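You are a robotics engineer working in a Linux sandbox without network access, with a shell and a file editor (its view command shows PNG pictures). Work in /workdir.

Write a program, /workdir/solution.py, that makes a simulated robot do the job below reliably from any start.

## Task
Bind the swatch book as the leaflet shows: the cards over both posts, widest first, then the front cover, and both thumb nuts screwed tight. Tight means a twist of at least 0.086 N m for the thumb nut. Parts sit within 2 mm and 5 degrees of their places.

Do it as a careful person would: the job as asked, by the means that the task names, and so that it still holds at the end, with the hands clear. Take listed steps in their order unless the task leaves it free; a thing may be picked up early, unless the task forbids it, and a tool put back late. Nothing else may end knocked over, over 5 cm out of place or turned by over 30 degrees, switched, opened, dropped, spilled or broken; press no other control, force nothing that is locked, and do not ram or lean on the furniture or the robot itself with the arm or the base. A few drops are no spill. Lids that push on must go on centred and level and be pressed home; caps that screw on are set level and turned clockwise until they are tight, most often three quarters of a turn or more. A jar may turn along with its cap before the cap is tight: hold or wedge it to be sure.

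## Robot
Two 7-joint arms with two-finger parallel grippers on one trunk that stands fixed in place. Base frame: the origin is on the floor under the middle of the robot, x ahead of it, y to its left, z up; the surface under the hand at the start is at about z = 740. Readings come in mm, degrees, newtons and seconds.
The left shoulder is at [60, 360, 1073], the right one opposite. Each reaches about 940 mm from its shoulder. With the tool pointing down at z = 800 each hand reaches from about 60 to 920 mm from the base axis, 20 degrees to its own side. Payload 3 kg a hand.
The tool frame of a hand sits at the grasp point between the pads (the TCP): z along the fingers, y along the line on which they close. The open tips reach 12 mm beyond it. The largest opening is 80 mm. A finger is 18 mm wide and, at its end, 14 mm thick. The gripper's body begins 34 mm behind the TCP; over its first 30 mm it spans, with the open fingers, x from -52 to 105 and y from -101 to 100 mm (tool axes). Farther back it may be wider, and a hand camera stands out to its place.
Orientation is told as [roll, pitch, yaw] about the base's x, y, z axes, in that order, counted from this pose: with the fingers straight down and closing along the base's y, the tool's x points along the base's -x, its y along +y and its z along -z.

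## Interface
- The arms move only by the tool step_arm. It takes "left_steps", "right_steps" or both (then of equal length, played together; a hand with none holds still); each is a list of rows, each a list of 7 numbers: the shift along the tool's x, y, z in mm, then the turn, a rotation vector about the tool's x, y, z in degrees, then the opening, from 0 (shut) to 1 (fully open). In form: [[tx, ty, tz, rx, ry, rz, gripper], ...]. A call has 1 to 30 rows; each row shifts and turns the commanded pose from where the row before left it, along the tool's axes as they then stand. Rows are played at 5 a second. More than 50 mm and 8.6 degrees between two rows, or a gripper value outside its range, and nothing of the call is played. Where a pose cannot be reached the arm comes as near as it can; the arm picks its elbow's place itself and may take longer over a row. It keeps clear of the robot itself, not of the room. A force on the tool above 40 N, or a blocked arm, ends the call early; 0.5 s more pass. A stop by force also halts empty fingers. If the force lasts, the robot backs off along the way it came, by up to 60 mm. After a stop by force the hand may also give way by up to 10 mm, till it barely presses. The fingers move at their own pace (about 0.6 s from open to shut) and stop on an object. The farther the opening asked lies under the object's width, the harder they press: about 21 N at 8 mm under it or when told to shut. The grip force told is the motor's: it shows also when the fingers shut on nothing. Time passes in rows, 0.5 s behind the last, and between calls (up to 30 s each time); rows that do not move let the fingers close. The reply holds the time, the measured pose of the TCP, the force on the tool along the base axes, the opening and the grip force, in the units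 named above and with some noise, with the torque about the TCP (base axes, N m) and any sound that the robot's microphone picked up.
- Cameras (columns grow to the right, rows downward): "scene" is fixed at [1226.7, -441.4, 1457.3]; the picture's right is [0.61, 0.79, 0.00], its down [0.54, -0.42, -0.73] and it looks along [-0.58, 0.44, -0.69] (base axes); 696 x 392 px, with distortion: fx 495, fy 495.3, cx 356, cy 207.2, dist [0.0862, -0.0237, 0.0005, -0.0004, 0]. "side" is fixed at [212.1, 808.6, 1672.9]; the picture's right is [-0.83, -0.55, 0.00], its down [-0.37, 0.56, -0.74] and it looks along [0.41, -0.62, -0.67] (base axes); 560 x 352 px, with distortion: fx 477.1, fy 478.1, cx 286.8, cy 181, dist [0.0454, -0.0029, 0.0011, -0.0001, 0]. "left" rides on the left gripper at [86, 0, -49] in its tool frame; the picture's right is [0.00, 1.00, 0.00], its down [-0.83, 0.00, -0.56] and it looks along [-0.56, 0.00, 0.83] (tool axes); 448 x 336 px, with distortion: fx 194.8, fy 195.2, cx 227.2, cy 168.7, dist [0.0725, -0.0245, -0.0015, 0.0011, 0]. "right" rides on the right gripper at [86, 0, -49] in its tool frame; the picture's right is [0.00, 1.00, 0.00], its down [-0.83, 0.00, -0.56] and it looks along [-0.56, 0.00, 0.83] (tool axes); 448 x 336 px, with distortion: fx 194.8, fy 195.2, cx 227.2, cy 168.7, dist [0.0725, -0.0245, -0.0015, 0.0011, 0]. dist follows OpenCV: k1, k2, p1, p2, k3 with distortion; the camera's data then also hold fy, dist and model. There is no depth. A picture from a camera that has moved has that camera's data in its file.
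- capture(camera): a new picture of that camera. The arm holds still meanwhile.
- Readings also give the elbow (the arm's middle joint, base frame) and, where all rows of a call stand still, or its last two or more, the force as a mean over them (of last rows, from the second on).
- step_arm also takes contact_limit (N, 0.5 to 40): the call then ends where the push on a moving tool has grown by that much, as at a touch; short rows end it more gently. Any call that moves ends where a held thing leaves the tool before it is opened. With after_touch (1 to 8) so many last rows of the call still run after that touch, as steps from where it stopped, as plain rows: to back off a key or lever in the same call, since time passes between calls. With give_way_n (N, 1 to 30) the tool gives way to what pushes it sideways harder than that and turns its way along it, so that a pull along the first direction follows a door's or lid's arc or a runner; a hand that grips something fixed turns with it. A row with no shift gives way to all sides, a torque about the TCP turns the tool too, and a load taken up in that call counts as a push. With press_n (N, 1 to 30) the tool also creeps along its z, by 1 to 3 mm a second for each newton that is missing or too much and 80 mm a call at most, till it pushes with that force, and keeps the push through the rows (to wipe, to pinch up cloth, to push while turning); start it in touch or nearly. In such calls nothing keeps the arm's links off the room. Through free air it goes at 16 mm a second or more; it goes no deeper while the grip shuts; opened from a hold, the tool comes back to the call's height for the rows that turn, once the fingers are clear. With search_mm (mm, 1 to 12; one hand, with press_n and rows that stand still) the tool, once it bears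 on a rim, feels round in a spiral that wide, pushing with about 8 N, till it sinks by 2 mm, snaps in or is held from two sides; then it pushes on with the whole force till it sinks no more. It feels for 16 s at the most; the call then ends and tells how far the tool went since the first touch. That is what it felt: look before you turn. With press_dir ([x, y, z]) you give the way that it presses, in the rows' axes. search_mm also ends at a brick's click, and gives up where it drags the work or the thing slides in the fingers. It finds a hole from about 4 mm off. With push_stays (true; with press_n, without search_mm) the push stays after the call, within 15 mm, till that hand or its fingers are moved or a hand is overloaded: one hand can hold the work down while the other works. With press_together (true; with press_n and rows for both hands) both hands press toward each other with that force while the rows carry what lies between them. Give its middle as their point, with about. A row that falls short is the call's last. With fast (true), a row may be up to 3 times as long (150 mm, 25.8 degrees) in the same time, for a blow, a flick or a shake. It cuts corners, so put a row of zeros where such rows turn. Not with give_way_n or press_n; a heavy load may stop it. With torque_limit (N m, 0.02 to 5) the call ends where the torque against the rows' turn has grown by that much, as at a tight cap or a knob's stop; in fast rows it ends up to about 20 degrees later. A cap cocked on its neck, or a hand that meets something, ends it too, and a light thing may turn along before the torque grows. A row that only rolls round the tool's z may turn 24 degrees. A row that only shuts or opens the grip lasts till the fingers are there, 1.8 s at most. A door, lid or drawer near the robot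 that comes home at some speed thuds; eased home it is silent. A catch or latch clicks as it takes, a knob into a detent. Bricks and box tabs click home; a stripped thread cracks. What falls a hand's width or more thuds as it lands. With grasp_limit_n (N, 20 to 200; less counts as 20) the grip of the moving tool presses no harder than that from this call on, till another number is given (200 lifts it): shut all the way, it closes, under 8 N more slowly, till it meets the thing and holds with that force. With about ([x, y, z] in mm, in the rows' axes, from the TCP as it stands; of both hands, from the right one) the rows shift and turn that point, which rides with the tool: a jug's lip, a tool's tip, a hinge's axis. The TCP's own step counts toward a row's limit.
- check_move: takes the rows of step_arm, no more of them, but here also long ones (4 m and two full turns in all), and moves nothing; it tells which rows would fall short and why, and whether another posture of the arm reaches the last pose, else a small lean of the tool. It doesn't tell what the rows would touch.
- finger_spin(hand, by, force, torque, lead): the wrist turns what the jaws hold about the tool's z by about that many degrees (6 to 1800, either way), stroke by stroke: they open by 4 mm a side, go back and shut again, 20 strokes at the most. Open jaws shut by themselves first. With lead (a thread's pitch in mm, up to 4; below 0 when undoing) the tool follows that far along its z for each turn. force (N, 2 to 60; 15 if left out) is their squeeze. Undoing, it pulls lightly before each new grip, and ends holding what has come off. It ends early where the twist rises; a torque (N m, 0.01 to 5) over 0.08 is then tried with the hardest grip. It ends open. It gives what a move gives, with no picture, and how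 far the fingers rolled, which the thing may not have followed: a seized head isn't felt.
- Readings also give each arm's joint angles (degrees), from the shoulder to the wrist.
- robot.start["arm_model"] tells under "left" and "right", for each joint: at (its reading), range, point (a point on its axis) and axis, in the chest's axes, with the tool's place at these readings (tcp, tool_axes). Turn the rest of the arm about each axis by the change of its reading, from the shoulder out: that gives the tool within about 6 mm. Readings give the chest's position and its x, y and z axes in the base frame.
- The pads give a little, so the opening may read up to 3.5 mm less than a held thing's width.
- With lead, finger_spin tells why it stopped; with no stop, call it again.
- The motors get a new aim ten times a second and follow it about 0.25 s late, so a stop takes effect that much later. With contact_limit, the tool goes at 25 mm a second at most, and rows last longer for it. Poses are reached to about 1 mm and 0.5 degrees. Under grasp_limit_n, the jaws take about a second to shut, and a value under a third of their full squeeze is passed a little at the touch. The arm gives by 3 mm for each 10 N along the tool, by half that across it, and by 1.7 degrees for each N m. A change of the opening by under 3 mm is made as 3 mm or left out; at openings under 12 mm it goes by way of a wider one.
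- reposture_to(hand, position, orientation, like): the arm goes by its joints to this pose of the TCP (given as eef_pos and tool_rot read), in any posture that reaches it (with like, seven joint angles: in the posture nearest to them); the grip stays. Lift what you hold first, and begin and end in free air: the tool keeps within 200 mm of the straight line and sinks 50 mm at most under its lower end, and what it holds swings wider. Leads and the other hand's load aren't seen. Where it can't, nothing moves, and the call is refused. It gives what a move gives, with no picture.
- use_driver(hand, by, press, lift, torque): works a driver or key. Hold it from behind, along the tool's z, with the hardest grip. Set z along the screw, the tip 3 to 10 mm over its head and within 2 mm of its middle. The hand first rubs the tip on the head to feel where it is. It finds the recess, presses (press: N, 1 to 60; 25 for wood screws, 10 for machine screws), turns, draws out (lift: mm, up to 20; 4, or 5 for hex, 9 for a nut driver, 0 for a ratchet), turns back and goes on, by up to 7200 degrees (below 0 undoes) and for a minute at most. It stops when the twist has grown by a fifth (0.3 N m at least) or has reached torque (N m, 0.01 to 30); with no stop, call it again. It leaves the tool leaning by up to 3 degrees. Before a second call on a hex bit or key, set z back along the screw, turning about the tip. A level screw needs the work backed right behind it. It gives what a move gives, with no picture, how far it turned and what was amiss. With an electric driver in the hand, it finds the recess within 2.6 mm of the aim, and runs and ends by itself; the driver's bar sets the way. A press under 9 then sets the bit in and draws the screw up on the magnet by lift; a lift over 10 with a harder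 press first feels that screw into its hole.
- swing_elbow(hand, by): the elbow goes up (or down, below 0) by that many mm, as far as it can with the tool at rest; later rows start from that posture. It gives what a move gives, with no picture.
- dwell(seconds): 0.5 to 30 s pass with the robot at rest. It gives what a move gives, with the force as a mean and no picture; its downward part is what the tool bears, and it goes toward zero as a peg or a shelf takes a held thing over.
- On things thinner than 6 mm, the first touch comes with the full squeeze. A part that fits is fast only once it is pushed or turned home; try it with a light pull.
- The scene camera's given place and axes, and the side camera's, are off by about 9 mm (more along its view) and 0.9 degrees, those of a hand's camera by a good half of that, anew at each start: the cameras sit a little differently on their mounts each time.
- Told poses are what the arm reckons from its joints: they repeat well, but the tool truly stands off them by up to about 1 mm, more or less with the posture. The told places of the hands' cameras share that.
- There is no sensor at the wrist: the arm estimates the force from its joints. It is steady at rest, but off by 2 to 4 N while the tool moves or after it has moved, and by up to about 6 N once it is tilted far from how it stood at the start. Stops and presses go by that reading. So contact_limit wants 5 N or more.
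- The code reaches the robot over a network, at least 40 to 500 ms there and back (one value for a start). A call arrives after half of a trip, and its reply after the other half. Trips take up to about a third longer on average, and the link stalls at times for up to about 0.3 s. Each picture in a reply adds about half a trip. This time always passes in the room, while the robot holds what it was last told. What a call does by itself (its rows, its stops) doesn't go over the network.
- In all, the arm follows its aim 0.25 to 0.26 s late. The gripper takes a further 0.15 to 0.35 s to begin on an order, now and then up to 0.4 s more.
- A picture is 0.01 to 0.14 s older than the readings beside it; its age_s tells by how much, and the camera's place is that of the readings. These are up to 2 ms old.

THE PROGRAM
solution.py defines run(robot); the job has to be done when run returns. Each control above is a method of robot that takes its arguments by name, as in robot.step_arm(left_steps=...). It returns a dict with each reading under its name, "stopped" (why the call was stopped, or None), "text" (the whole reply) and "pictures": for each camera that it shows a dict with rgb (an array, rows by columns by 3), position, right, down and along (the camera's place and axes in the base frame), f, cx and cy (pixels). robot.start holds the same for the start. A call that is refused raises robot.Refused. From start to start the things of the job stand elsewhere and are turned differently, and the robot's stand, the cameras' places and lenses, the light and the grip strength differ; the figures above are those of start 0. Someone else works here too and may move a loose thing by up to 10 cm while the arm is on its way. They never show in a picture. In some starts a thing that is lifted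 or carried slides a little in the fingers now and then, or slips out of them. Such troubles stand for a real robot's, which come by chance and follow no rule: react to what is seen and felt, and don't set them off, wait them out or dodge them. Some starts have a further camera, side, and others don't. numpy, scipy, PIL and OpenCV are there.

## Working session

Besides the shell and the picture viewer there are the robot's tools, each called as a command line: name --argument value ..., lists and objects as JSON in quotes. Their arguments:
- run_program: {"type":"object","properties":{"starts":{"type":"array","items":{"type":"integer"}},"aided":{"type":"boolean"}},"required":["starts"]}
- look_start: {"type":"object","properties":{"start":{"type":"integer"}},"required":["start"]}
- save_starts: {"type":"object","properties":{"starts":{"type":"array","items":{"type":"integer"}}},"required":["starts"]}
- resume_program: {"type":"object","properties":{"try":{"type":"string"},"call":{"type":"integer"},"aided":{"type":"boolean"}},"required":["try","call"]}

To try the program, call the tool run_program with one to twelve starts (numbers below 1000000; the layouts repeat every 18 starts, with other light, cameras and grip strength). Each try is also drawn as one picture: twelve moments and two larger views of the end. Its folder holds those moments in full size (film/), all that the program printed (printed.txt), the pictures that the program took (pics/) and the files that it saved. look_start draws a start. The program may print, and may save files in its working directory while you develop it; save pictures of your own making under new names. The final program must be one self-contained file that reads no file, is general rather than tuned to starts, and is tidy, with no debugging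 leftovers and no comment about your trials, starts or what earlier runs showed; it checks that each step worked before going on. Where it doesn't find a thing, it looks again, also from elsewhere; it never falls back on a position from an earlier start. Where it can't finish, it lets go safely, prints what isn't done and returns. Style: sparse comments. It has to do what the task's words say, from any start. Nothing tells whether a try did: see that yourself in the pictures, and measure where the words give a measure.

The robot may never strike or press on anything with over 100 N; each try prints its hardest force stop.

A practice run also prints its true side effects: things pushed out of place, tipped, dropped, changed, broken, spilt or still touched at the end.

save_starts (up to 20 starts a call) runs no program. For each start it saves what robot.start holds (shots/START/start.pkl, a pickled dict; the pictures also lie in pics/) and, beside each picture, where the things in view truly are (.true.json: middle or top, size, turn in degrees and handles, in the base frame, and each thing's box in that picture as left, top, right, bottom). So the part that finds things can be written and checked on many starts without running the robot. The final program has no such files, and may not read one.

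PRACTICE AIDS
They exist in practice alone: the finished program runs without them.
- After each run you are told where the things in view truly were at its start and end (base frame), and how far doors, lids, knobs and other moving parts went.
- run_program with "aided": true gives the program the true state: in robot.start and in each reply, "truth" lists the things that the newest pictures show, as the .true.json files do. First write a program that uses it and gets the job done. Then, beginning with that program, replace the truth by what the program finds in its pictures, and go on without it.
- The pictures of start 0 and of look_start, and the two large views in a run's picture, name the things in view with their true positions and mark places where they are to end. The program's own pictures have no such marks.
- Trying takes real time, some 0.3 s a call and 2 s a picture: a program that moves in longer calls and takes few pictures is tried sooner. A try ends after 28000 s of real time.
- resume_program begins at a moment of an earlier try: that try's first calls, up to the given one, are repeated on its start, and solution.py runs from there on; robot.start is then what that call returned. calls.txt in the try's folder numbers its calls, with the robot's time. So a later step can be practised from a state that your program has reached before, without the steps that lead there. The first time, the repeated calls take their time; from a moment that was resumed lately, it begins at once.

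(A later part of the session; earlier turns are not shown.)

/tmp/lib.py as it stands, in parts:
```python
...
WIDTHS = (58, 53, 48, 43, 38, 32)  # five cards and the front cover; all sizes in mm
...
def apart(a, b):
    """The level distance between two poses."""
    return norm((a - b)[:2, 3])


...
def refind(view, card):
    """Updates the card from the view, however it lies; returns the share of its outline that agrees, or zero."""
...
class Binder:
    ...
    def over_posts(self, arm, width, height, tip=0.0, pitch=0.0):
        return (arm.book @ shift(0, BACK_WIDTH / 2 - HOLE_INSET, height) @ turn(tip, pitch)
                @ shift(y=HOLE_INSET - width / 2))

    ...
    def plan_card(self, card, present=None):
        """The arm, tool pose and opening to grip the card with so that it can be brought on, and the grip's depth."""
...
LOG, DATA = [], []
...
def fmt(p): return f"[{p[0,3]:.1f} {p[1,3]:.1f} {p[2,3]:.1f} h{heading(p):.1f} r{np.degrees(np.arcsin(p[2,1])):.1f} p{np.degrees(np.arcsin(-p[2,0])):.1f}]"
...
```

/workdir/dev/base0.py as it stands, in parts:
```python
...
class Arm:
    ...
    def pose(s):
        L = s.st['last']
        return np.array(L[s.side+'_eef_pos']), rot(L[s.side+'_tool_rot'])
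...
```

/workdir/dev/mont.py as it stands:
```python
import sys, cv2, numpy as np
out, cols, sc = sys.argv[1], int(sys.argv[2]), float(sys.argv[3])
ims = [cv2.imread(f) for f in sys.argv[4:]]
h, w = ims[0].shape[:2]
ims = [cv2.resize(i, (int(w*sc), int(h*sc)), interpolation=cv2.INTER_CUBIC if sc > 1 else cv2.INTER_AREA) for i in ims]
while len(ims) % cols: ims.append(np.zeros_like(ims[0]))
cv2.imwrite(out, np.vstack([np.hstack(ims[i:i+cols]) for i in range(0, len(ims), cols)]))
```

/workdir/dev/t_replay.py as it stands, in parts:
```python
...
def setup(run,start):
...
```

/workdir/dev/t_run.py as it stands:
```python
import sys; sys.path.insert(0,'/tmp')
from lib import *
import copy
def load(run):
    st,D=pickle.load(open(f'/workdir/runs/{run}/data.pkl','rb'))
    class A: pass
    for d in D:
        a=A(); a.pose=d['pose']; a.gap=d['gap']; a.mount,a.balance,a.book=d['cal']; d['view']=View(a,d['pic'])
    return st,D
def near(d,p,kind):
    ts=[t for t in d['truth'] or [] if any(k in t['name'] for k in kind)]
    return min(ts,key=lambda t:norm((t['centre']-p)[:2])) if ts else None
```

```bash
cd /workdir; cp solution.py dev/sol_final2.py; md5sum solution.py
```

```text
1d8f9dfeb3ea902f2f5b938621981ece  solution.py
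```

run_program --starts '[127,128,130,131,132,133,135,136,138,139,140,144]'

```text
start 127: the program ran to its end; ended at 987 s after 428 calls; force stops 0; side effects: none; picture: runs/029_start127/film.png
truly, at the start (base frame, mm): purple swatch card middle [760.0, -155.0, 755.0], turned 0.0 degrees; orange swatch card middle [665.0, 345.0, 755.0], turned -90.0 degrees; green swatch card middle [855.0, 345.0, 755.0], turned -90.0 degrees; yellow swatch card middle [760.0, -245.0, 755.0], turned 0.0 degrees; red swatch card middle [760.0, -65.0, 755.0], turned 0.0 degrees; front cover middle [760.0, 345.0, 755.0], turned -90.0 degrees; thumb nut middle [667.0, 128.0, 752.0], turned 95.0 degrees; thumb nut middle [664.0, 49.0, 752.0], turned 69.0 degrees; swatch project board middle [760.0, 95.0, 747.0], turned -90.0 degrees; back cover middle [790.0, 95.0, 761.0], turned -90.0 degrees
truly, at the end (base frame, mm): purple swatch card middle [793.0, 94.0, 751.0], turned -90.0 degrees; orange swatch card middle [796.0, 94.0, 754.0], turned -90.0 degrees; green swatch card middle [798.0, 94.0, 757.0], turned -90.0 degrees; yellow swatch card middle [800.0, 95.0, 760.0], turned -90.0 degrees; red swatch card middle [803.0, 95.0, 763.0], turned -90.0 degrees; front cover middle [806.0, 95.0, 766.0], turned -90.0 degrees; thumb nut middle [810.0, 147.0, 774.0], turned 61.0 degrees; thumb nut middle [809.0, 43.0, 774.0], turned 29.0 degrees; swatch project board middle [760.0, 95.0, 747.0], turned -90.0 degrees; back cover middle [790.0, 95.0, 761.0], turned -90.0 degrees
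The swatch book is bound.

start 128: the program ran to its end; ended at 1024 s after 460 calls; force stops 0; side effects: none; picture: runs/029_start128/film.png
truly, at the start (base frame, mm): purple swatch card middle [710.0, -355.0, 755.0], turned 0.0 degrees; orange swatch card middle [615.0, 145.0, 755.0], turned -90.0 degrees; green swatch card middle [805.0, 145.0, 755.0], turned -90.0 degrees; yellow swatch card middle [710.0, -445.0, 755.0], turned 0.0 degrees; red swatch card middle [710.0, -265.0, 755.0], turned 0.0 degrees; front cover middle [710.0, 145.0, 755.0], turned -90.0 degrees; thumb nut middle [625.0, -58.0, 752.0], turned -90.0 degrees; thumb nut middle [612.0, -128.0, 752.0], turned 70.0 degrees; swatch project board middle [710.0, -105.0, 747.0], turned -90.0 degrees; back cover middle [740.0, -105.0, 761.0], turned -90.0 degrees
truly, at the end (base frame, mm): purple swatch card middle [743.0, -105.0, 751.0], turned -90.0 degrees; orange swatch card middle [746.0, -106.0, 754.0], turned -90.0 degrees; green swatch card middle [749.0, -105.0, 757.0], turned -90.0 degrees; yellow swatch card middle [751.0, -105.0, 760.0], turned -90.0 degrees; red swatch card middle [753.0, -105.0, 763.0], turned -90.0 degrees; front cover middle [756.0, -105.0, 766.0], turned -90.0 degrees; thumb nut middle [760.0, -54.0, 774.0], turned -87.0 degrees; thumb nut middle [760.0, -158.0, 774.0], turned 39.0 degrees; swatch project board middle [710.0, -105.0, 747.0], turned -90.0 degrees; back cover middle [740.0, -106.0, 761.0], turned -90.0 degrees
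Setback with the 53 mm card: stopped in row 4 (right hand): the held thing left the tool.
Setback with the first thumb nut: stopped in row 6 (right hand): the held thing left the tool.
The swatch book is bound.

start 130: the program ran to its end; ended at 922 s after 408 calls; force stops 0; side effects: none; picture: runs/029_start130/film.png
truly, at the start (base frame, mm): purple swatch card middle [710.0, -255.0, 755.0], turned 0.0 degrees; orange swatch card middle [615.0, 245.0, 755.0], turned -90.0 degrees; green swatch card middle [805.0, 245.0, 755.0], turned -90.0 degrees; yellow swatch card middle [710.0, -345.0, 755.0], turned 0.0 degrees; red swatch card middle [710.0, -165.0, 755.0], turned 0.0 degrees; front cover middle [710.0, 245.0, 755.0], turned -90.0 degrees; thumb nut middle [625.0, 42.0, 752.0], turned -90.0 degrees; thumb nut middle [638.0, -42.0, 752.0], turned 125.0 degrees; swatch project board middle [710.0, -5.0, 747.0], turned -90.0 degrees; back cover middle [740.0, -5.0, 761.0], turned -90.0 degrees
truly, at the end (base frame, mm): purple swatch card middle [743.0, -6.0, 751.0], turned -90.0 degrees; orange swatch card middle [746.0, -6.0, 754.0], turned -90.0 degrees; green swatch card middle [748.0, -6.0, 757.0], turned -90.0 degrees; yellow swatch card middle [750.0, -6.0, 760.0], turned -90.0 degrees; red swatch card middle [753.0, -6.0, 763.0], turned -90.0 degrees; front cover middle [756.0, -6.0, 766.0], turned -90.0 degrees; thumb nut middle [760.0, -58.0, 774.0], turned -129.0 degrees; thumb nut middle [760.0, 46.0, 774.0], turned 93.0 degrees
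The swatch book is bound.

start 131: the program ran to its end; ended at 878 s after 401 calls; force stops 0; side effects: none; picture: runs/029_start131/film.png
truly, at the start (base frame, mm): purple swatch card middle [710.0, -205.0, 755.0], turned 0.0 degrees; orange swatch card middle [615.0, 295.0, 755.0], turned -90.0 degrees; green swatch card middle [805.0, 295.0, 755.0], turned -90.0 degrees; yellow swatch card middle [710.0, -295.0, 755.0], turned 0.0 degrees; red swatch card middle [710.0, -115.0, 755.0], turned 0.0 degrees; front cover middle [710.0, 295.0, 755.0], turned -90.0 degrees; thumb nut middle [644.0, 94.0, 752.0], turned 60.0 degrees; thumb nut middle [633.0, 11.0, 752.0], turned -152.0 degrees; swatch project board middle [710.0, 45.0, 747.0], turned -90.0 degrees; back cover middle [740.0, 45.0, 761.0], turned -90.0 degrees
truly, at the end (base frame, mm): purple swatch card middle [743.0, 43.0, 751.0], turned -90.0 degrees; orange swatch card middle [745.0, 43.0, 754.0], turned -90.0 degrees; green swatch card middle [748.0, 43.0, 757.0], turned -90.0 degrees; yellow swatch card middle [750.0, 43.0, 760.0], turned -90.0 degrees; red swatch card middle [753.0, 43.0, 763.0], turned -90.0 degrees; front cover middle [756.0, 43.0, 766.0], turned -90.0 degrees; thumb nut middle [760.0, 95.0, 774.0], turned 26.0 degrees; thumb nut middle [760.0, -9.0, 774.0], turned 168.0 degrees; swatch project board middle [710.0, 43.0, 747.0], turned -90.0 degrees; back cover middle [740.0, 44.0, 761.0], turned -90.0 degrees
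The swatch book is bound.

start 132: the program ran to its end; ended at 997 s after 404 calls; force stops 0; side effects: none; picture: runs/029_start132/film.png
truly, at the start (base frame, mm): purple swatch card middle [710.0, -255.0, 755.0], turned 0.0 degrees; orange swatch card middle [615.0, 245.0, 755.0], turned -90.0 degrees; green swatch card middle [805.0, 245.0, 755.0], turned -90.0 degrees; yellow swatch card middle [710.0, -345.0, 755.0], turned 0.0 degrees; red swatch card middle [710.0, -165.0, 755.0], turned 0.0 degrees; front cover middle [710.0, 245.0, 755.0], turned -90.0 degrees; thumb nut middle [613.0, 26.0, 752.0], turned 146.0 degrees; thumb nut middle [616.0, -71.0, 752.0], turned -117.0 degrees; swatch project board middle [710.0, -5.0, 747.0], turned -90.0 degrees; back cover middle [740.0, -5.0, 761.0], turned -90.0 degrees
truly, at the end (base frame, mm): purple swatch card middle [743.0, -6.0, 751.0], turned -89.0 degrees; orange swatch card middle [746.0, -6.0, 754.0], turned -90.0 degrees; green swatch card middle [748.0, -6.0, 757.0], turned -90.0 degrees; yellow swatch card middle [751.0, -6.0, 760.0], turned -90.0 degrees; red swatch card middle [753.0, -5.0, 763.0], turned -89.0 degrees; front cover middle [756.0, -5.0, 766.0], turned -89.0 degrees; thumb nut middle [760.0, 46.0, 774.0], turned 115.0 degrees; thumb nut middle [760.0, -58.0, 774.0], turned -152.0 degrees
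The swatch book is bound.

start 133: the program ran to its end; ended at 977 s after 407 calls; force stops 0; side effects: none; picture: runs/029_start133/film.png
truly, at the start (base frame, mm): purple swatch card middle [710.0, -155.0, 755.0], turned 0.0 degrees; orange swatch card middle [615.0, 345.0, 755.0], turned -90.0 degrees; green swatch card middle [805.0, 345.0, 755.0], turned -90.0 degrees; yellow swatch card middle [710.0, -245.0, 755.0], turned 0.0 degrees; red swatch card middle [710.0, -65.0, 755.0], turned 0.0 degrees; front cover middle [710.0, 345.0, 755.0], turned -90.0 degrees; thumb nut middle [625.0, 142.0, 752.0], turned -90.0 degrees; thumb nut middle [608.0, 56.0, 752.0], turned -13.0 degrees; swatch project board middle [710.0, 95.0, 747.0], turned -90.0 degrees; back cover middle [740.0, 95.0, 761.0], turned -90.0 degrees
truly, at the end (base frame, mm): purple swatch card middle [743.0, 95.0, 751.0], turned -90.0 degrees; orange swatch card middle [745.0, 95.0, 754.0], turned -91.0 degrees; green swatch card middle [748.0, 95.0, 757.0], turned -90.0 degrees; yellow swatch card middle [750.0, 95.0, 760.0], turned -90.0 degrees; red swatch card middle [753.0, 95.0, 763.0], turned -90.0 degrees; front cover middle [756.0, 95.0, 766.0], turned -90.0 degrees; thumb nut middle [760.0, 147.0, 774.0], turned -123.0 degrees; thumb nut middle [760.0, 43.0, 774.0], turned -52.0 degrees; swatch project board middle [710.0, 95.0, 747.0], turned -90.0 degrees; back cover middle [740.0, 95.0, 761.0], turned -90.0 degrees
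The swatch book is bound.

start 135: the program ran to its end; ended at 1036 s after 417 calls; force stops 0; side effects: none; picture: runs/029_start135/film.png
truly, at the start (base frame, mm): purple swatch card middle [760.0, -305.0, 755.0], turned 0.0 degrees; orange swatch card middle [665.0, 195.0, 755.0], turned -90.0 degrees; green swatch card middle [855.0, 195.0, 755.0], turned -90.0 degrees; yellow swatch card middle [760.0, -395.0, 755.0], turned 0.0 degrees; red swatch card middle [760.0, -215.0, 755.0], turned 0.0 degrees; front cover middle [760.0, 195.0, 755.0], turned -90.0 degrees; thumb nut middle [675.0, -8.0, 752.0], turned -90.0 degrees; thumb nut middle [678.0, -71.0, 752.0], turned 41.0 degrees; swatch project board middle [760.0, -55.0, 747.0], turned -90.0 degrees; back cover middle [790.0, -55.0, 761.0], turned -90.0 degrees
truly, at the end (base frame, mm): purple swatch card middle [792.0, -56.0, 751.0], turned -90.0 degrees; orange swatch card middle [795.0, -56.0, 754.0], turned -90.0 degrees; green swatch card middle [798.0, -56.0, 757.0], turned -91.0 degrees; yellow swatch card middle [800.0, -56.0, 760.0], turned -91.0 degrees; red swatch card middle [802.0, -56.0, 763.0], turned -91.0 degrees; front cover middle [805.0, -56.0, 766.0], turned -91.0 degrees; thumb nut middle [810.0, -4.0, 774.0], turned -120.0 degrees; thumb nut middle [809.0, -108.0, 774.0], turned 4.0 degrees; swatch project board middle [759.0, -55.0, 747.0], turned -90.0 degrees; back cover middle [789.0, -56.0, 761.0], turned -90.0 degrees
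The swatch book is bound.

start 136: the program ran to its end; ended at 894 s after 405 calls; force stops 0; side effects: none; picture: runs/029_start136/film.png
truly, at the start (base frame, mm): purple swatch card middle [710.0, -255.0, 755.0], turned 0.0 degrees; orange swatch card middle [615.0, 245.0, 755.0], turned -90.0 degrees; green swatch card middle [805.0, 245.0, 755.0], turned -90.0 degrees; yellow swatch card middle [710.0, -345.0, 755.0], turned 0.0 degrees; red swatch card middle [710.0, -165.0, 755.0], turned 0.0 degrees; front cover middle [710.0, 245.0, 755.0], turned -90.0 degrees; thumb nut middle [625.0, 42.0, 752.0], turned -90.0 degrees; thumb nut middle [642.0, -28.0, 752.0], turned -70.0 degrees; swatch project board middle [710.0, -5.0, 747.0], turned -90.0 degrees; back cover middle [740.0, -5.0, 761.0], turned -90.0 degrees
truly, at the end (base frame, mm): purple swatch card middle [743.0, -5.0, 751.0], turned -90.0 degrees; orange swatch card middle [745.0, -5.0, 754.0], turned -90.0 degrees; green swatch card middle [748.0, -5.0, 757.0], turned -90.0 degrees; yellow swatch card middle [751.0, -5.0, 760.0], turned -90.0 degrees; red swatch card middle [753.0, -5.0, 763.0], turned -90.0 degrees; front cover middle [755.0, -5.0, 766.0], turned -90.0 degrees; thumb nut middle [760.0, 46.0, 774.0], turned -125.0 degrees; thumb nut middle [760.0, -58.0, 774.0], turned -110.0 degrees
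The swatch book is bound.

start 138: the program ran to its end; ended at 996 s after 432 calls; force stops 0; side effects: none; picture: runs/029_start138/film.png
truly, at the start (base frame, mm): purple swatch card middle [710.0, -255.0, 755.0], turned 0.0 degrees; orange swatch card middle [615.0, 245.0, 755.0], turned -90.0 degrees; green swatch card middle [805.0, 245.0, 755.0], turned -90.0 degrees; yellow swatch card middle [710.0, -345.0, 755.0], turned 0.0 degrees; red swatch card middle [710.0, -165.0, 755.0], turned 0.0 degrees; front cover middle [710.0, 245.0, 755.0], turned -90.0 degrees; thumb nut middle [625.0, 42.0, 752.0], turned -90.0 degrees; thumb nut middle [625.0, -52.0, 752.0], turned -90.0 degrees; swatch project board middle [710.0, -5.0, 747.0], turned -90.0 degrees; back cover middle [740.0, -5.0, 761.0], turned -90.0 degrees
truly, at the end (base frame, mm): purple swatch card middle [742.0, -6.0, 751.0], turned -91.0 degrees; orange swatch card middle [745.0, -6.0, 754.0], turned -90.0 degrees; green swatch card middle [747.0, -6.0, 757.0], turned -91.0 degrees; yellow swatch card middle [750.0, -6.0, 760.0], turned -91.0 degrees; red swatch card middle [752.0, -6.0, 763.0], turned -91.0 degrees; front cover middle [756.0, -6.0, 766.0], turned -90.0 degrees; thumb nut middle [760.0, 46.0, 774.0], turned -117.0 degrees; thumb nut middle [759.0, -58.0, 774.0], turned -120.0 degrees
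Setback with the 43 mm card: stopped in row 4 (right hand): the held thing left the tool.
The swatch book is bound.

start 139: the program ran to its end; ended at 975 s after 424 calls; force stops 0; side effects: none; picture: runs/029_start139/film.png
truly, at the start (base frame, mm): purple swatch card middle [710.0, -255.0, 755.0], turned 0.0 degrees; orange swatch card middle [615.0, 245.0, 755.0], turned -90.0 degrees; green swatch card middle [805.0, 245.0, 755.0], turned -90.0 degrees; yellow swatch card middle [710.0, -345.0, 755.0], turned 0.0 degrees; red swatch card middle [710.0, -165.0, 755.0], turned 0.0 degrees; front cover middle [710.0, 245.0, 755.0], turned -90.0 degrees; thumb nut middle [625.0, 42.0, 752.0], turned -90.0 degrees; thumb nut middle [632.0, -29.0, 752.0], turned 131.0 degrees; swatch project board middle [710.0, -5.0, 747.0], turned -90.0 degrees; back cover middle [740.0, -5.0, 761.0], turned -90.0 degrees
truly, at the end (base frame, mm): purple swatch card middle [743.0, -5.0, 751.0], turned -90.0 degrees; orange swatch card middle [745.0, -5.0, 754.0], turned -90.0 degrees; green swatch card middle [749.0, -5.0, 757.0], turned -90.0 degrees; yellow swatch card middle [751.0, -5.0, 760.0], turned -90.0 degrees; red swatch card middle [754.0, -5.0, 763.0], turned -90.0 degrees; front cover middle [756.0, -5.0, 766.0], turned -90.0 degrees; thumb nut middle [761.0, 46.0, 774.0], turned -124.0 degrees; thumb nut middle [760.0, -58.0, 774.0], turned 86.0 degrees
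The swatch book is bound.

start 140: the program ran to its end; ended at 1454 s after 529 calls; force stops 0; side effects: none; picture: runs/029_start140/film.png
truly, at the start (base frame, mm): purple swatch card middle [760.0, -155.0, 755.0], turned 0.0 degrees; orange swatch card middle [665.0, 345.0, 755.0], turned -90.0 degrees; green swatch card middle [855.0, 345.0, 755.0], turned -90.0 degrees; yellow swatch card middle [760.0, -245.0, 755.0], turned 0.0 degrees; red swatch card middle [760.0, -65.0, 755.0], turned 0.0 degrees; front cover middle [760.0, 345.0, 755.0], turned -90.0 degrees; thumb nut middle [671.0, 125.0, 752.0], turned -122.0 degrees; thumb nut middle [683.0, 62.0, 752.0], turned -16.0 degrees; swatch project board middle [760.0, 95.0, 747.0], turned -90.0 degrees; back cover middle [790.0, 95.0, 761.0], turned -90.0 degrees
truly, at the end (base frame, mm): purple swatch card middle [793.0, 95.0, 751.0], turned -90.0 degrees; orange swatch card middle [795.0, 95.0, 754.0], turned -90.0 degrees; green swatch card middle [797.0, 95.0, 757.0], turned -90.0 degrees; yellow swatch card middle [800.0, 95.0, 760.0], turned -90.0 degrees; red swatch card middle [802.0, 95.0, 763.0], turned -90.0 degrees; front cover middle [805.0, 95.0, 766.0], turned -90.0 degrees; thumb nut middle [810.0, 147.0, 774.0], turned -151.0 degrees; thumb nut middle [810.0, 43.0, 774.0], turned -50.0 degrees; swatch project board middle [760.0, 95.0, 747.0], turned -90.0 degrees; back cover middle [790.0, 95.0, 761.0], turned -90.0 degrees
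Setback with the 48 mm card: it was not found within reach.
Setback with the 48 mm card: it was not found within reach.
Setback with the 48 mm card: it was not found within reach.
Setback with the 48 mm card: it was not found within reach.
The swatch book is bound.

start 144: the program ran to its end; ended at 924 s after 408 calls; force stops 0; side effects: none; picture: runs/029_start144/film.png
truly, at the start (base frame, mm): purple swatch card middle [760.0, -255.0, 755.0], turned 0.0 degrees; orange swatch card middle [665.0, 245.0, 755.0], turned -90.0 degrees; green swatch card middle [855.0, 245.0, 755.0], turned -90.0 degrees; yellow swatch card middle [760.0, -345.0, 755.0], turned 0.0 degrees; red swatch card middle [760.0, -165.0, 755.0], turned 0.0 degrees; front cover middle [760.0, 245.0, 755.0], turned -90.0 degrees; thumb nut middle [675.0, 42.0, 752.0], turned -90.0 degrees; thumb nut middle [675.0, -52.0, 752.0], turned -90.0 degrees; swatch project board middle [760.0, -5.0, 747.0], turned -90.0 degrees; back cover middle [790.0, -5.0, 761.0], turned -90.0 degrees
truly, at the end (base frame, mm): purple swatch card middle [793.0, -6.0, 751.0], turned -90.0 degrees; orange swatch card middle [795.0, -5.0, 754.0], turned -90.0 degrees; green swatch card middle [797.0, -6.0, 757.0], turned -90.0 degrees; yellow swatch card middle [800.0, -5.0, 760.0], turned -90.0 degrees; red swatch card middle [803.0, -5.0, 763.0], turned -90.0 degrees; front cover middle [806.0, -5.0, 766.0], turned -90.0 degrees; thumb nut middle [810.0, 47.0, 774.0], turned -115.0 degrees; thumb nut middle [809.0, -57.0, 774.0], turned -119.0 degrees
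The swatch book is bound.
```

```bash
cd /workdir; ls runs/029_start128; cat dev/t_yaw.py; grep -n 'finger_spin' runs/029_start128/calls.txt | cut -c1-400; grep -n 'finger_spin' runs/029_start127/calls.txt | cut -c1-400
```

```text
calls.txt
film
film.png
pics
printed.txt
solution.py
from t_run import *
for run in sys.argv[1:]:
    st,D=load(run); p=None
    for i,d in enumerate(D):
        if d['tag'] in('side_views','held_nut'):
            t=near(d,d['pose'][:3,3],['nut'])
            if t and norm((t['centre']-d['pose'][:3,3])[:2])<15 and (t['centre'],t['yaw'])!=p:
                p=(t['centre'],t['yaw']); print(run[9:],i,d['tag'][:4],t['centre'],t['yaw'],t['tilt'])
319:319 679.0 s finger_spin
450:450 999.6 s finger_spin
285:285 640.9 s finger_spin
418:418 964.4 s finger_spin
```

View /workdir/runs/029_start128/film.png

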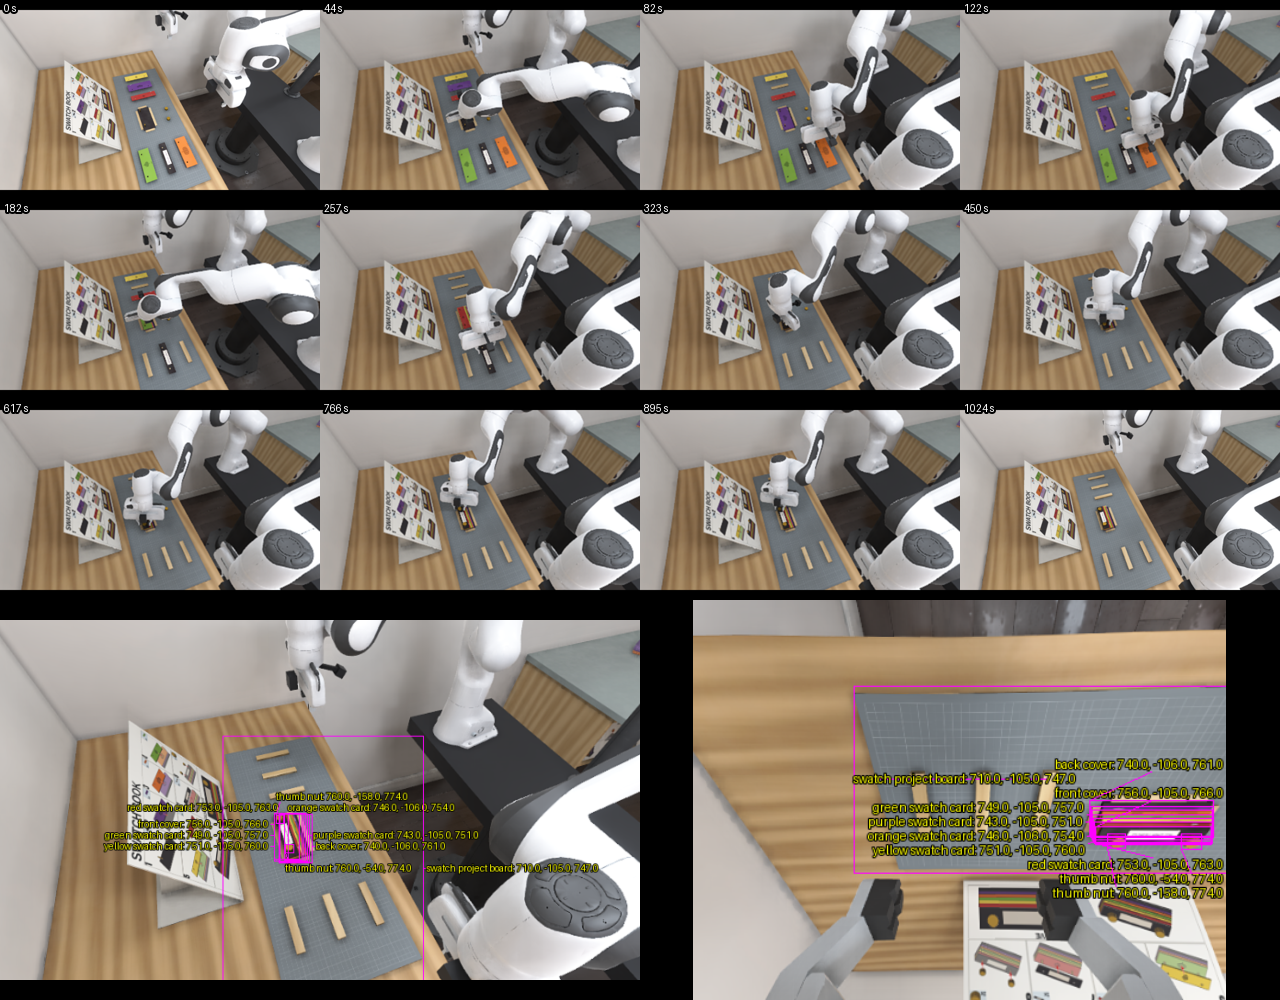

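```bash
cd /workdir; sed -n 160,235p runs/029_start128/calls.txt | cut -c1-110 | paste - - - | column -t -s$'\t' | cut -c1-220; ls runs/029_start140/pics | wc -l; ls runs/029_start140/pics | grep png | head -150 | tr '\n' ' '
```

```text
240
000_left.png 000_right.png 000_scene.png 000_side.png 004_left.png 008_right.png 010_right.png 013_right.png 015_right.png 018_right.png 022_left.png 025_left.png 027_left.png 030_left.png 034_left.png 043_left.png 049_left.png 052_left.png 056_left.png 059_left.png 068_left.png 072_left.png 075_left.png 079_left.png 083_left.png 086_left.png 088_left.png 091_left.png 094_left.png 096_left.png 099_left.png 101_left.png 104_left.png 106_left.png 109_left.png 111_left.png 115_left.png 117_left.png 120_left.png 122_left.png 125_left.png 127_left.png 131_left.png 133_left.png 136_left.png 138_left.png 140_left.png 143_left.png 146_left.png 149_left.png 151_left.png 153_left.png 156_left.png 158_left.png 160_left.png 163_left.png 165_left.png 167_left.png 170_left.png 172_left.png 175_left.png 178_left.png 180_left.png 182_left.png 185_left.png 187_left.png 189_left.png 191_left.png 194_left.png 196_left.png 199_left.png 201_left.png 205_left.png 211_left.png 214_left.png 220_left.png 223_left.png 226_right.png 233_right.png 242_left.png 248_left.png 251_left.png 254_left.png 258_left.png 260_left.png 267_left.png 271_left.png 274_left.png 277_left.png 279_left.png 285_left.png 289_left.png 294_left.png 297_left.png 299_left.png 301_left.png 303_left.png 305_left.png 308_left.png 316_left.png 319_left.png 323_left.png 325_left.png 389_left.png 391_left.png 444_left.png 446_left.png 448_left.png 450_left.png 452_left.png 454_left.png 456_left.png 465_left.png 468_left.png 472_left.png 474_left.png 536_left.png 539_left.png 585_left.png 587_left.png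 bash: column: command not found
```

View /workdir/runs/029_start140/film.png

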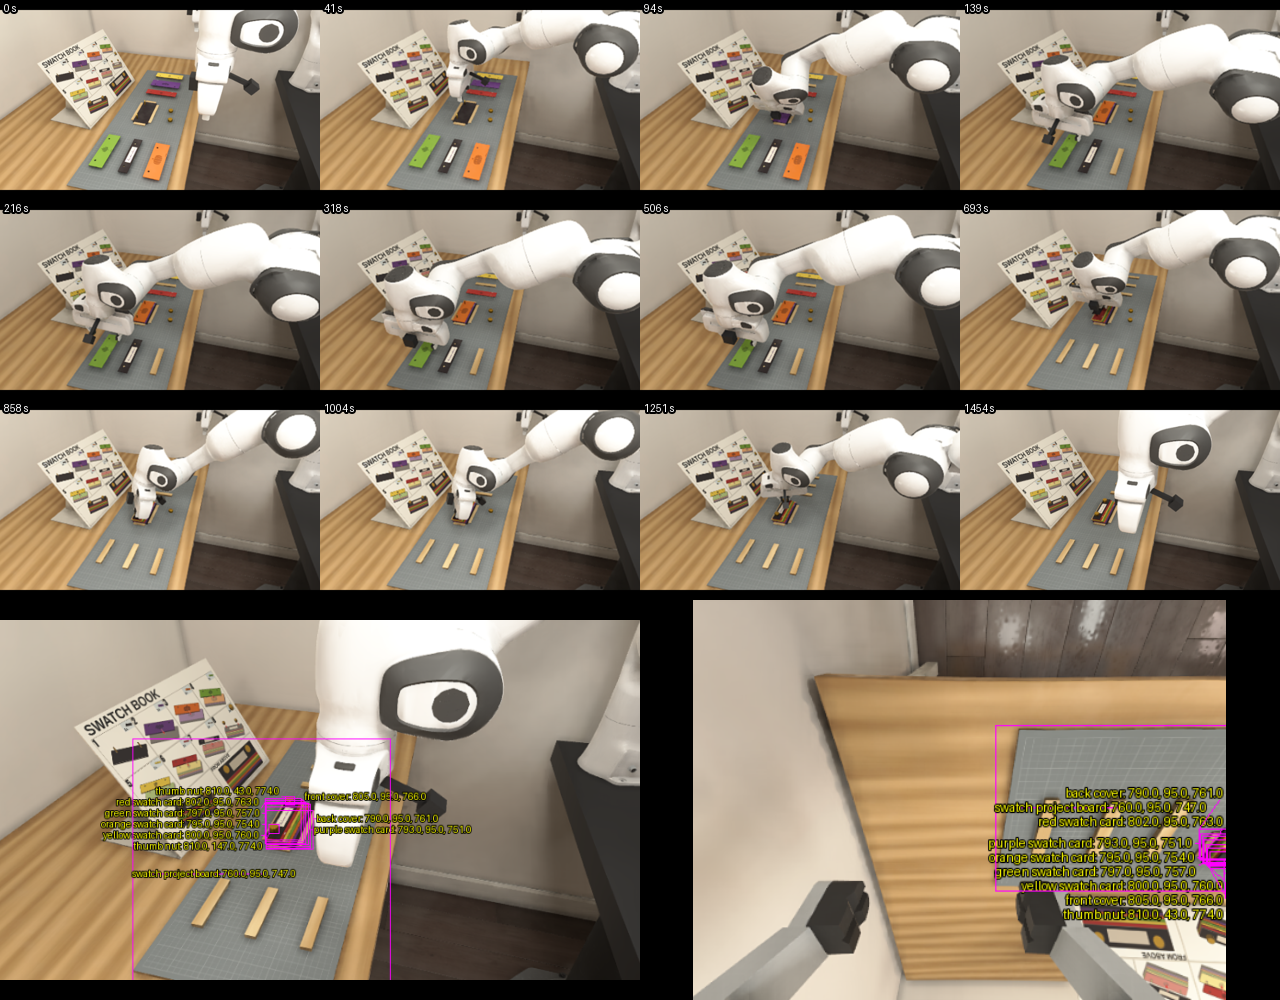

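```bash
cd /workdir; cat runs/029_start140/pics/086_left.json; cat dev/t_run.py dev/t_replay.py | head -80; P=runs/029_start140/pics; python3 dev/mont.py /tmp/m.png 4 0.8 $P/{079,083,086,088,091,094,096,099,101,104,106,109}_left.png; sed -n 60,100p runs/029_start140/calls.txt | cut -c1-200
```

```text
{"position": [851.8, 286.9, 874.5], "right": [-0.9986, -0.0053, -0.0537], "down": [-0.0286, 0.8967, 0.4416], "along": [0.0458, 0.4425, -0.8955], "f": 194.8, "cx": 227.2, "cy": 168.7, "fy": 195.2, "dist": [0.0725, -0.0245, -0.0015, 0.0011, 0], "model": "radial", "age_s": 0.042}import sys; sys.path.insert(0,'/tmp')
from lib import *
import copy
def load(run):
    st,D=pickle.load(open(f'/workdir/runs/{run}/data.pkl','rb'))
    class A: pass
    for d in D:
        a=A(); a.pose=d['pose']; a.gap=d['gap']; a.mount,a.balance,a.book=d['cal']; d['view']=View(a,d['pic'])
    return st,D
def near(d,p,kind):
    ts=[t for t in d['truth'] or [] if any(k in t['name'] for k in kind)]
    return min(ts,key=lambda t:norm((t['centre']-p)[:2])) if ts else None
from t_run import *
import json,glob,os
class R:
    class Refused(Exception): pass
def setup(run,start):
    r=R(); r.start=pickle.load(open(f'/workdir/shots/{start}/start.pkl','rb')); b=Binder(r)
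    files=[f for f in sorted(glob.glob(f'/workdir/runs/{run}/pics/*.png')) if not os.path.basename(f).startswith('000')]
    def view(f):
        if isinstance(f,int): f=[g for g in files if int(os.path.basename(g)[:3])==f][0]
        p=json.load(open(f[:-4]+'.json')); p['rgb']=cv2.imread(f)[...,::-1]; a=b.arms['right' in f]
        a.pose=frame(Rotation.from_matrix(np.c_[p['right'],p['down'],p['along']]).as_matrix(),p['position'])@inverse(a.told_mount); a.gap=80
        return View(a,p)
    it=iter(files); b.look_from=lambda *a: view(next(it)); b.find_book()
    return b,view
if __name__=='__main__':
    b,view=setup('026_start108',108)
    for w in WIDTHS[:4]:
        c=min(b.cards,key=lambda c:abs(c.width-w)-25*c.trust); b.cards.remove(c); c.width=w; c.pose=b.over_posts(b.arms[0],w,len(b.stack)*3); b.stack.append(c)
    c=min(b.cards,key=lambda c:abs(c.width-38)-5*c.trust); c.width=38; c.measured=True
    for ids in [(148,150),(158,161),(202,204),(254,256),(305,307),(328,330),(338,341),(344,),(353,355),(358,),(383,386),(389,),(399,401)]:
        LOG.clear()
        for i in ids: v=view(i); s=refind(v,c)
        b.plan_card(c,v.arm); cost,arm,side,first,last,pose=min(b.pushes(c),key=lambda p:p[0]); c.pushed.append(side)
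        print(ids,round(s,2),fmt(c.pose),LOG[-1],'| push',round(cost,1),(last-first)[:2,3].round(),fmt(pose))
60 130.9 s capture
61 138.6 s step_arm
62 139.8 s step_arm
63 140.1 s capture
64 147.4 s step_arm
65 147.6 s capture
66 154.9 s step_arm
67 155.3 s capture
68 162.6 s step_arm
69 162.9 s capture
70 170.3 s step_arm
71 170.5 s capture
72 177.8 s step_arm
73 178.1 s capture
74 185.5 s step_arm
75 185.9 s capture
76 193.2 s step_arm
77 193.4 s capture
78 200.8 s step_arm
79 201.0 s capture
80 208.3 s step_arm
81 208.6 s capture
82 216.0 s step_arm
83 216.3 s capture
84 223.6 s step_arm
85 223.8 s capture
86 225.6 s step_arm
87 233.0 s step_arm
88 233.2 s capture
89 240.6 s step_arm
90 240.8 s capture
91 248.3 s step_arm
92 248.6 s capture
93 255.8 s step_arm
94 256.1 s capture
95 263.5 s step_arm
96 263.8 s capture
97 271.1 s step_arm
98 271.4 s capture
99 278.8 s step_arm
100 280.3 s step_arm
```

View /tmp/m.png

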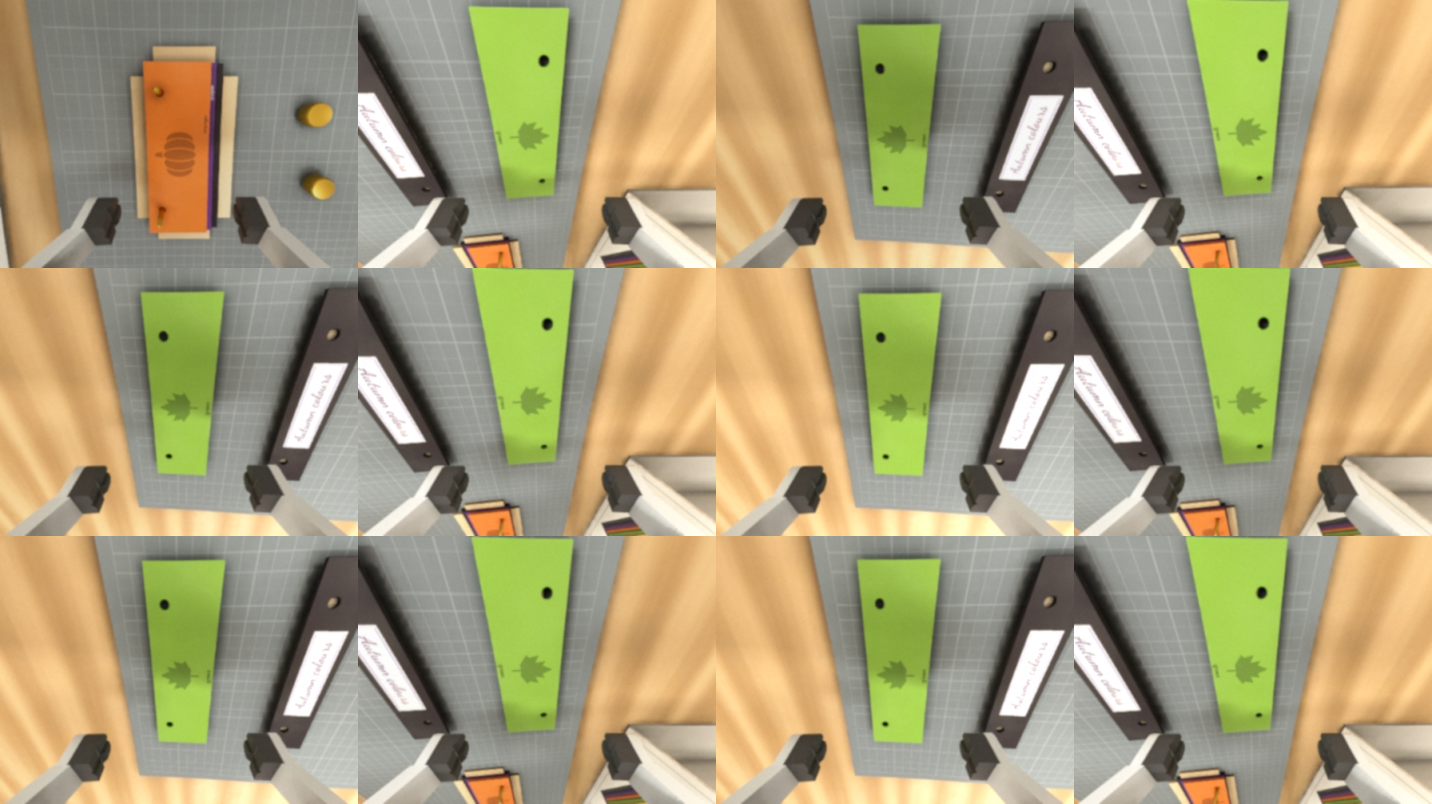

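save_starts --starts '[140]'

```text
shots/140: start.pkl, pics/000_scene.true.json, pics/000_right.true.json, pics/000_left.true.json, pics/000_side.true.json
```

```bash
cd /workdir/dev; cat > t_osc.py <<'E'
from t_replay import *
import inspect
b,view=setup('029_start140',140)
for w in WIDTHS[:2]:
    c=min(b.cards,key=lambda c:abs(c.width-w)-25*c.trust); b.cards.remove(c); c.width=w; c.pose=b.over_posts(b.arms[0],w,len(b.stack)*3); b.stack.append(c)
c=min(b.cards,key=lambda c:abs(c.width-48)-5*c.trust); c.width=48; c.measured=True
for i in (83,86,88,91,94,96,99,101):
    LOG.clear(); v=view(i); s=refind(v,c)
    extra=[3] if len(inspect.signature(b.plan_card).parameters)>2 else []
    p=b.plan_card(c,v.arm,*extra)
    print(i,round(s,2),fmt(c.pose),LOG[-1], 'stay' if apart(p[1],v.arm.pose)<45 and p[1][:3,1]@v.arm.pose[:3,1]>.9 else 'SWITCH')
E
python3 t_osc.py; sed -n 165,240p ../runs/029_start128/calls.txt | cut -c1-90 | paste - - - -
```

```text
83 1.0 [854.5 345.1 757.2 h-90.0 r0.6 p0.3] plan 6.2 left (14, 180, 8, 20, 2.5) [7.24 9.34] 0.6 SWITCH
86 0.98 [854.4 345.7 757.6 h-90.0 r0.4 p-0.1] plan 6.5 left (14, 180, 8, 20, 2.5) [7.62 9.72] 0.4 stay
88 1.0 [854.5 345.0 757.4 h-90.0 r0.4 p0.2] plan 6.6 left (14, 180, 8, 20, 2.5) [7.61 9.7 ] 0.4 SWITCH
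91 1.0 [854.5 345.7 757.6 h-90.0 r0.4 p-0.0] plan 6.5 left (14, 180, 8, 20, 2.5) [7.71 9.8 ] 0.4 stay
94 1.0 [854.4 345.0 757.3 h-90.0 r0.5 p0.2] plan 6.3 left (14, 180, 8, 20, 2.5) [7.36 9.45] 0.4 SWITCH
96 1.0 [854.5 345.7 757.7 h-90.0 r0.1 p-0.1] plan 6.9 left (14, 180, 8, 20, 2.5) [ 7.91 10.01] 0.5 stay
99 1.0 [854.3 345.2 757.2 h-90.0 r0.5 p0.2] plan 6.3 left (14, 180, 8, 20, 2.5) [7.31 9.4 ] 0.3 SWITCH
101 1.0 [854.7 345.8 757.6 h-90.0 r0.2 p-0.1] plan 7.0 left (14, 180, 8, 20, 2.5) [7.82 9.91] 0.3 stay
165 310.4 s step_arm	166 312.5 s step_arm	167 313.7 s step_arm	168 314.9 s step_arm
169 317.1 s step_arm	170 319.5 s step_arm	171 321.4 s step_arm	172 323.1 s step_arm
173 324.7 s step_arm	174 326.1 s step_arm	175 329.5 s step_arm	176 329.6 s capture
177 333.4 s step_arm	178 333.8 s capture	179 338.1 s step_arm	180 338.2 s capture
181 342.4 s step_arm	182 342.5 s capture	183 346.4 s step_arm	184 346.5 s capture
185 350.9 s step_arm	186 353.0 s step_arm	187 354.2 s step_arm	188 356.4 s step_arm
189 358.8 s step_arm	190 360.6 s step_arm	191 363.1 s step_arm	192 365.9 s step_arm
193 367.7 s step_arm	194 369.5 s step_arm	195 373.1 s step_arm	196 373.2 s capture
197 377.1 s step_arm	198 377.2 s capture	199 381.3 s step_arm	200 381.4 s capture
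201 385.5 s step_arm	202 385.8 s capture	203 389.6 s step_arm	204 389.7 s capture
205 393.7 s step_arm	206 397.9 s step_arm	207 400.0 s step_arm	208 401.2 s step_arm
209 402.4 s step_arm	210 404.6 s step_arm	211 406.8 s step_arm	212 408.6 s step_arm
213 410.6 s step_arm	214 410.7 s capture	215 412.1 s step_arm	216 413.4 s step_arm
217 415.8 s step_arm	218 415.8 s capture	219 417.7 s step_arm	220 419.3 s step_arm
221 422.7 s step_arm	222 422.8 s capture	223 426.7 s step_arm	224 426.8 s capture
225 430.6 s step_arm	226 432.8 s reposture_to	227 437.7 s step_arm	228 439.7 s step_arm
229 440.9 s step_arm	230 442.1 s step_arm	231 444.3 s step_arm	232 447.3 s step_arm
233 450.2 s step_arm	234 452.4 s step_arm	235 455.4 s step_arm	236 458.6 s step_arm
237 460.8 s step_arm	238 463.8 s step_arm	239 466.6 s step_arm	240 468.8 s step_arm
```

```bash
cd /workdir/dev; cat > t_osc2.py <<'E'
from t_replay import *
import lib
b,view=setup('029_start140',140)
for w in WIDTHS[:2]:
    c=min(b.cards,key=lambda c:abs(c.width-w)-25*c.trust); b.cards.remove(c); c.width=w; c.pose=b.over_posts(b.arms[0],w,len(b.stack)*3); b.stack.append(c)
c=min(b.cards,key=lambda c:abs(c.width-48)-5*c.trust); c.width=48; c.measured=True
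ch=lib.cheapest
def cheapest(options,f):
    if len(options)>1000:
        print('   ',[(round(x[0],2),x[1][1:]) for x in (ch([o for o in options if o[1][2]==fl],f) for fl in (0,180))])
    return ch(options,f)
lib.cheapest=cheapest
for i in (83,86,88,91,94,96):
    v=view(i); s=refind(v,c); print(i,end=''); b.plan_card(c,v.arm)
E
python3 t_osc2.py
```

```text
83    [(np.float64(6.87), (14, 0, 0, 20, 2.5)), (np.float64(6.24), (14, 180, 8, 20, 2.5))]
86    [(np.float64(6.98), (14, 0, 0, 20, 2.5)), (np.float64(6.48), (14, 180, 8, 20, 2.5))]
88    [(np.float64(7.17), (14, 0, 0, 20, 2.5)), (np.float64(6.56), (14, 180, 8, 20, 2.5))]
91    [(np.float64(7.04), (14, 0, 0, 20, 2.5)), (np.float64(6.52), (14, 180, 8, 20, 2.5))]
94    [(np.float64(6.94), (14, 0, 0, 20, 2.5)), (np.float64(6.34), (14, 180, 8, 20, 2.5))]
96    [(np.float64(7.06), (14, 0, 0, 20, 4.5)), (np.float64(6.88), (14, 180, 8, 20, 2.5))]
```

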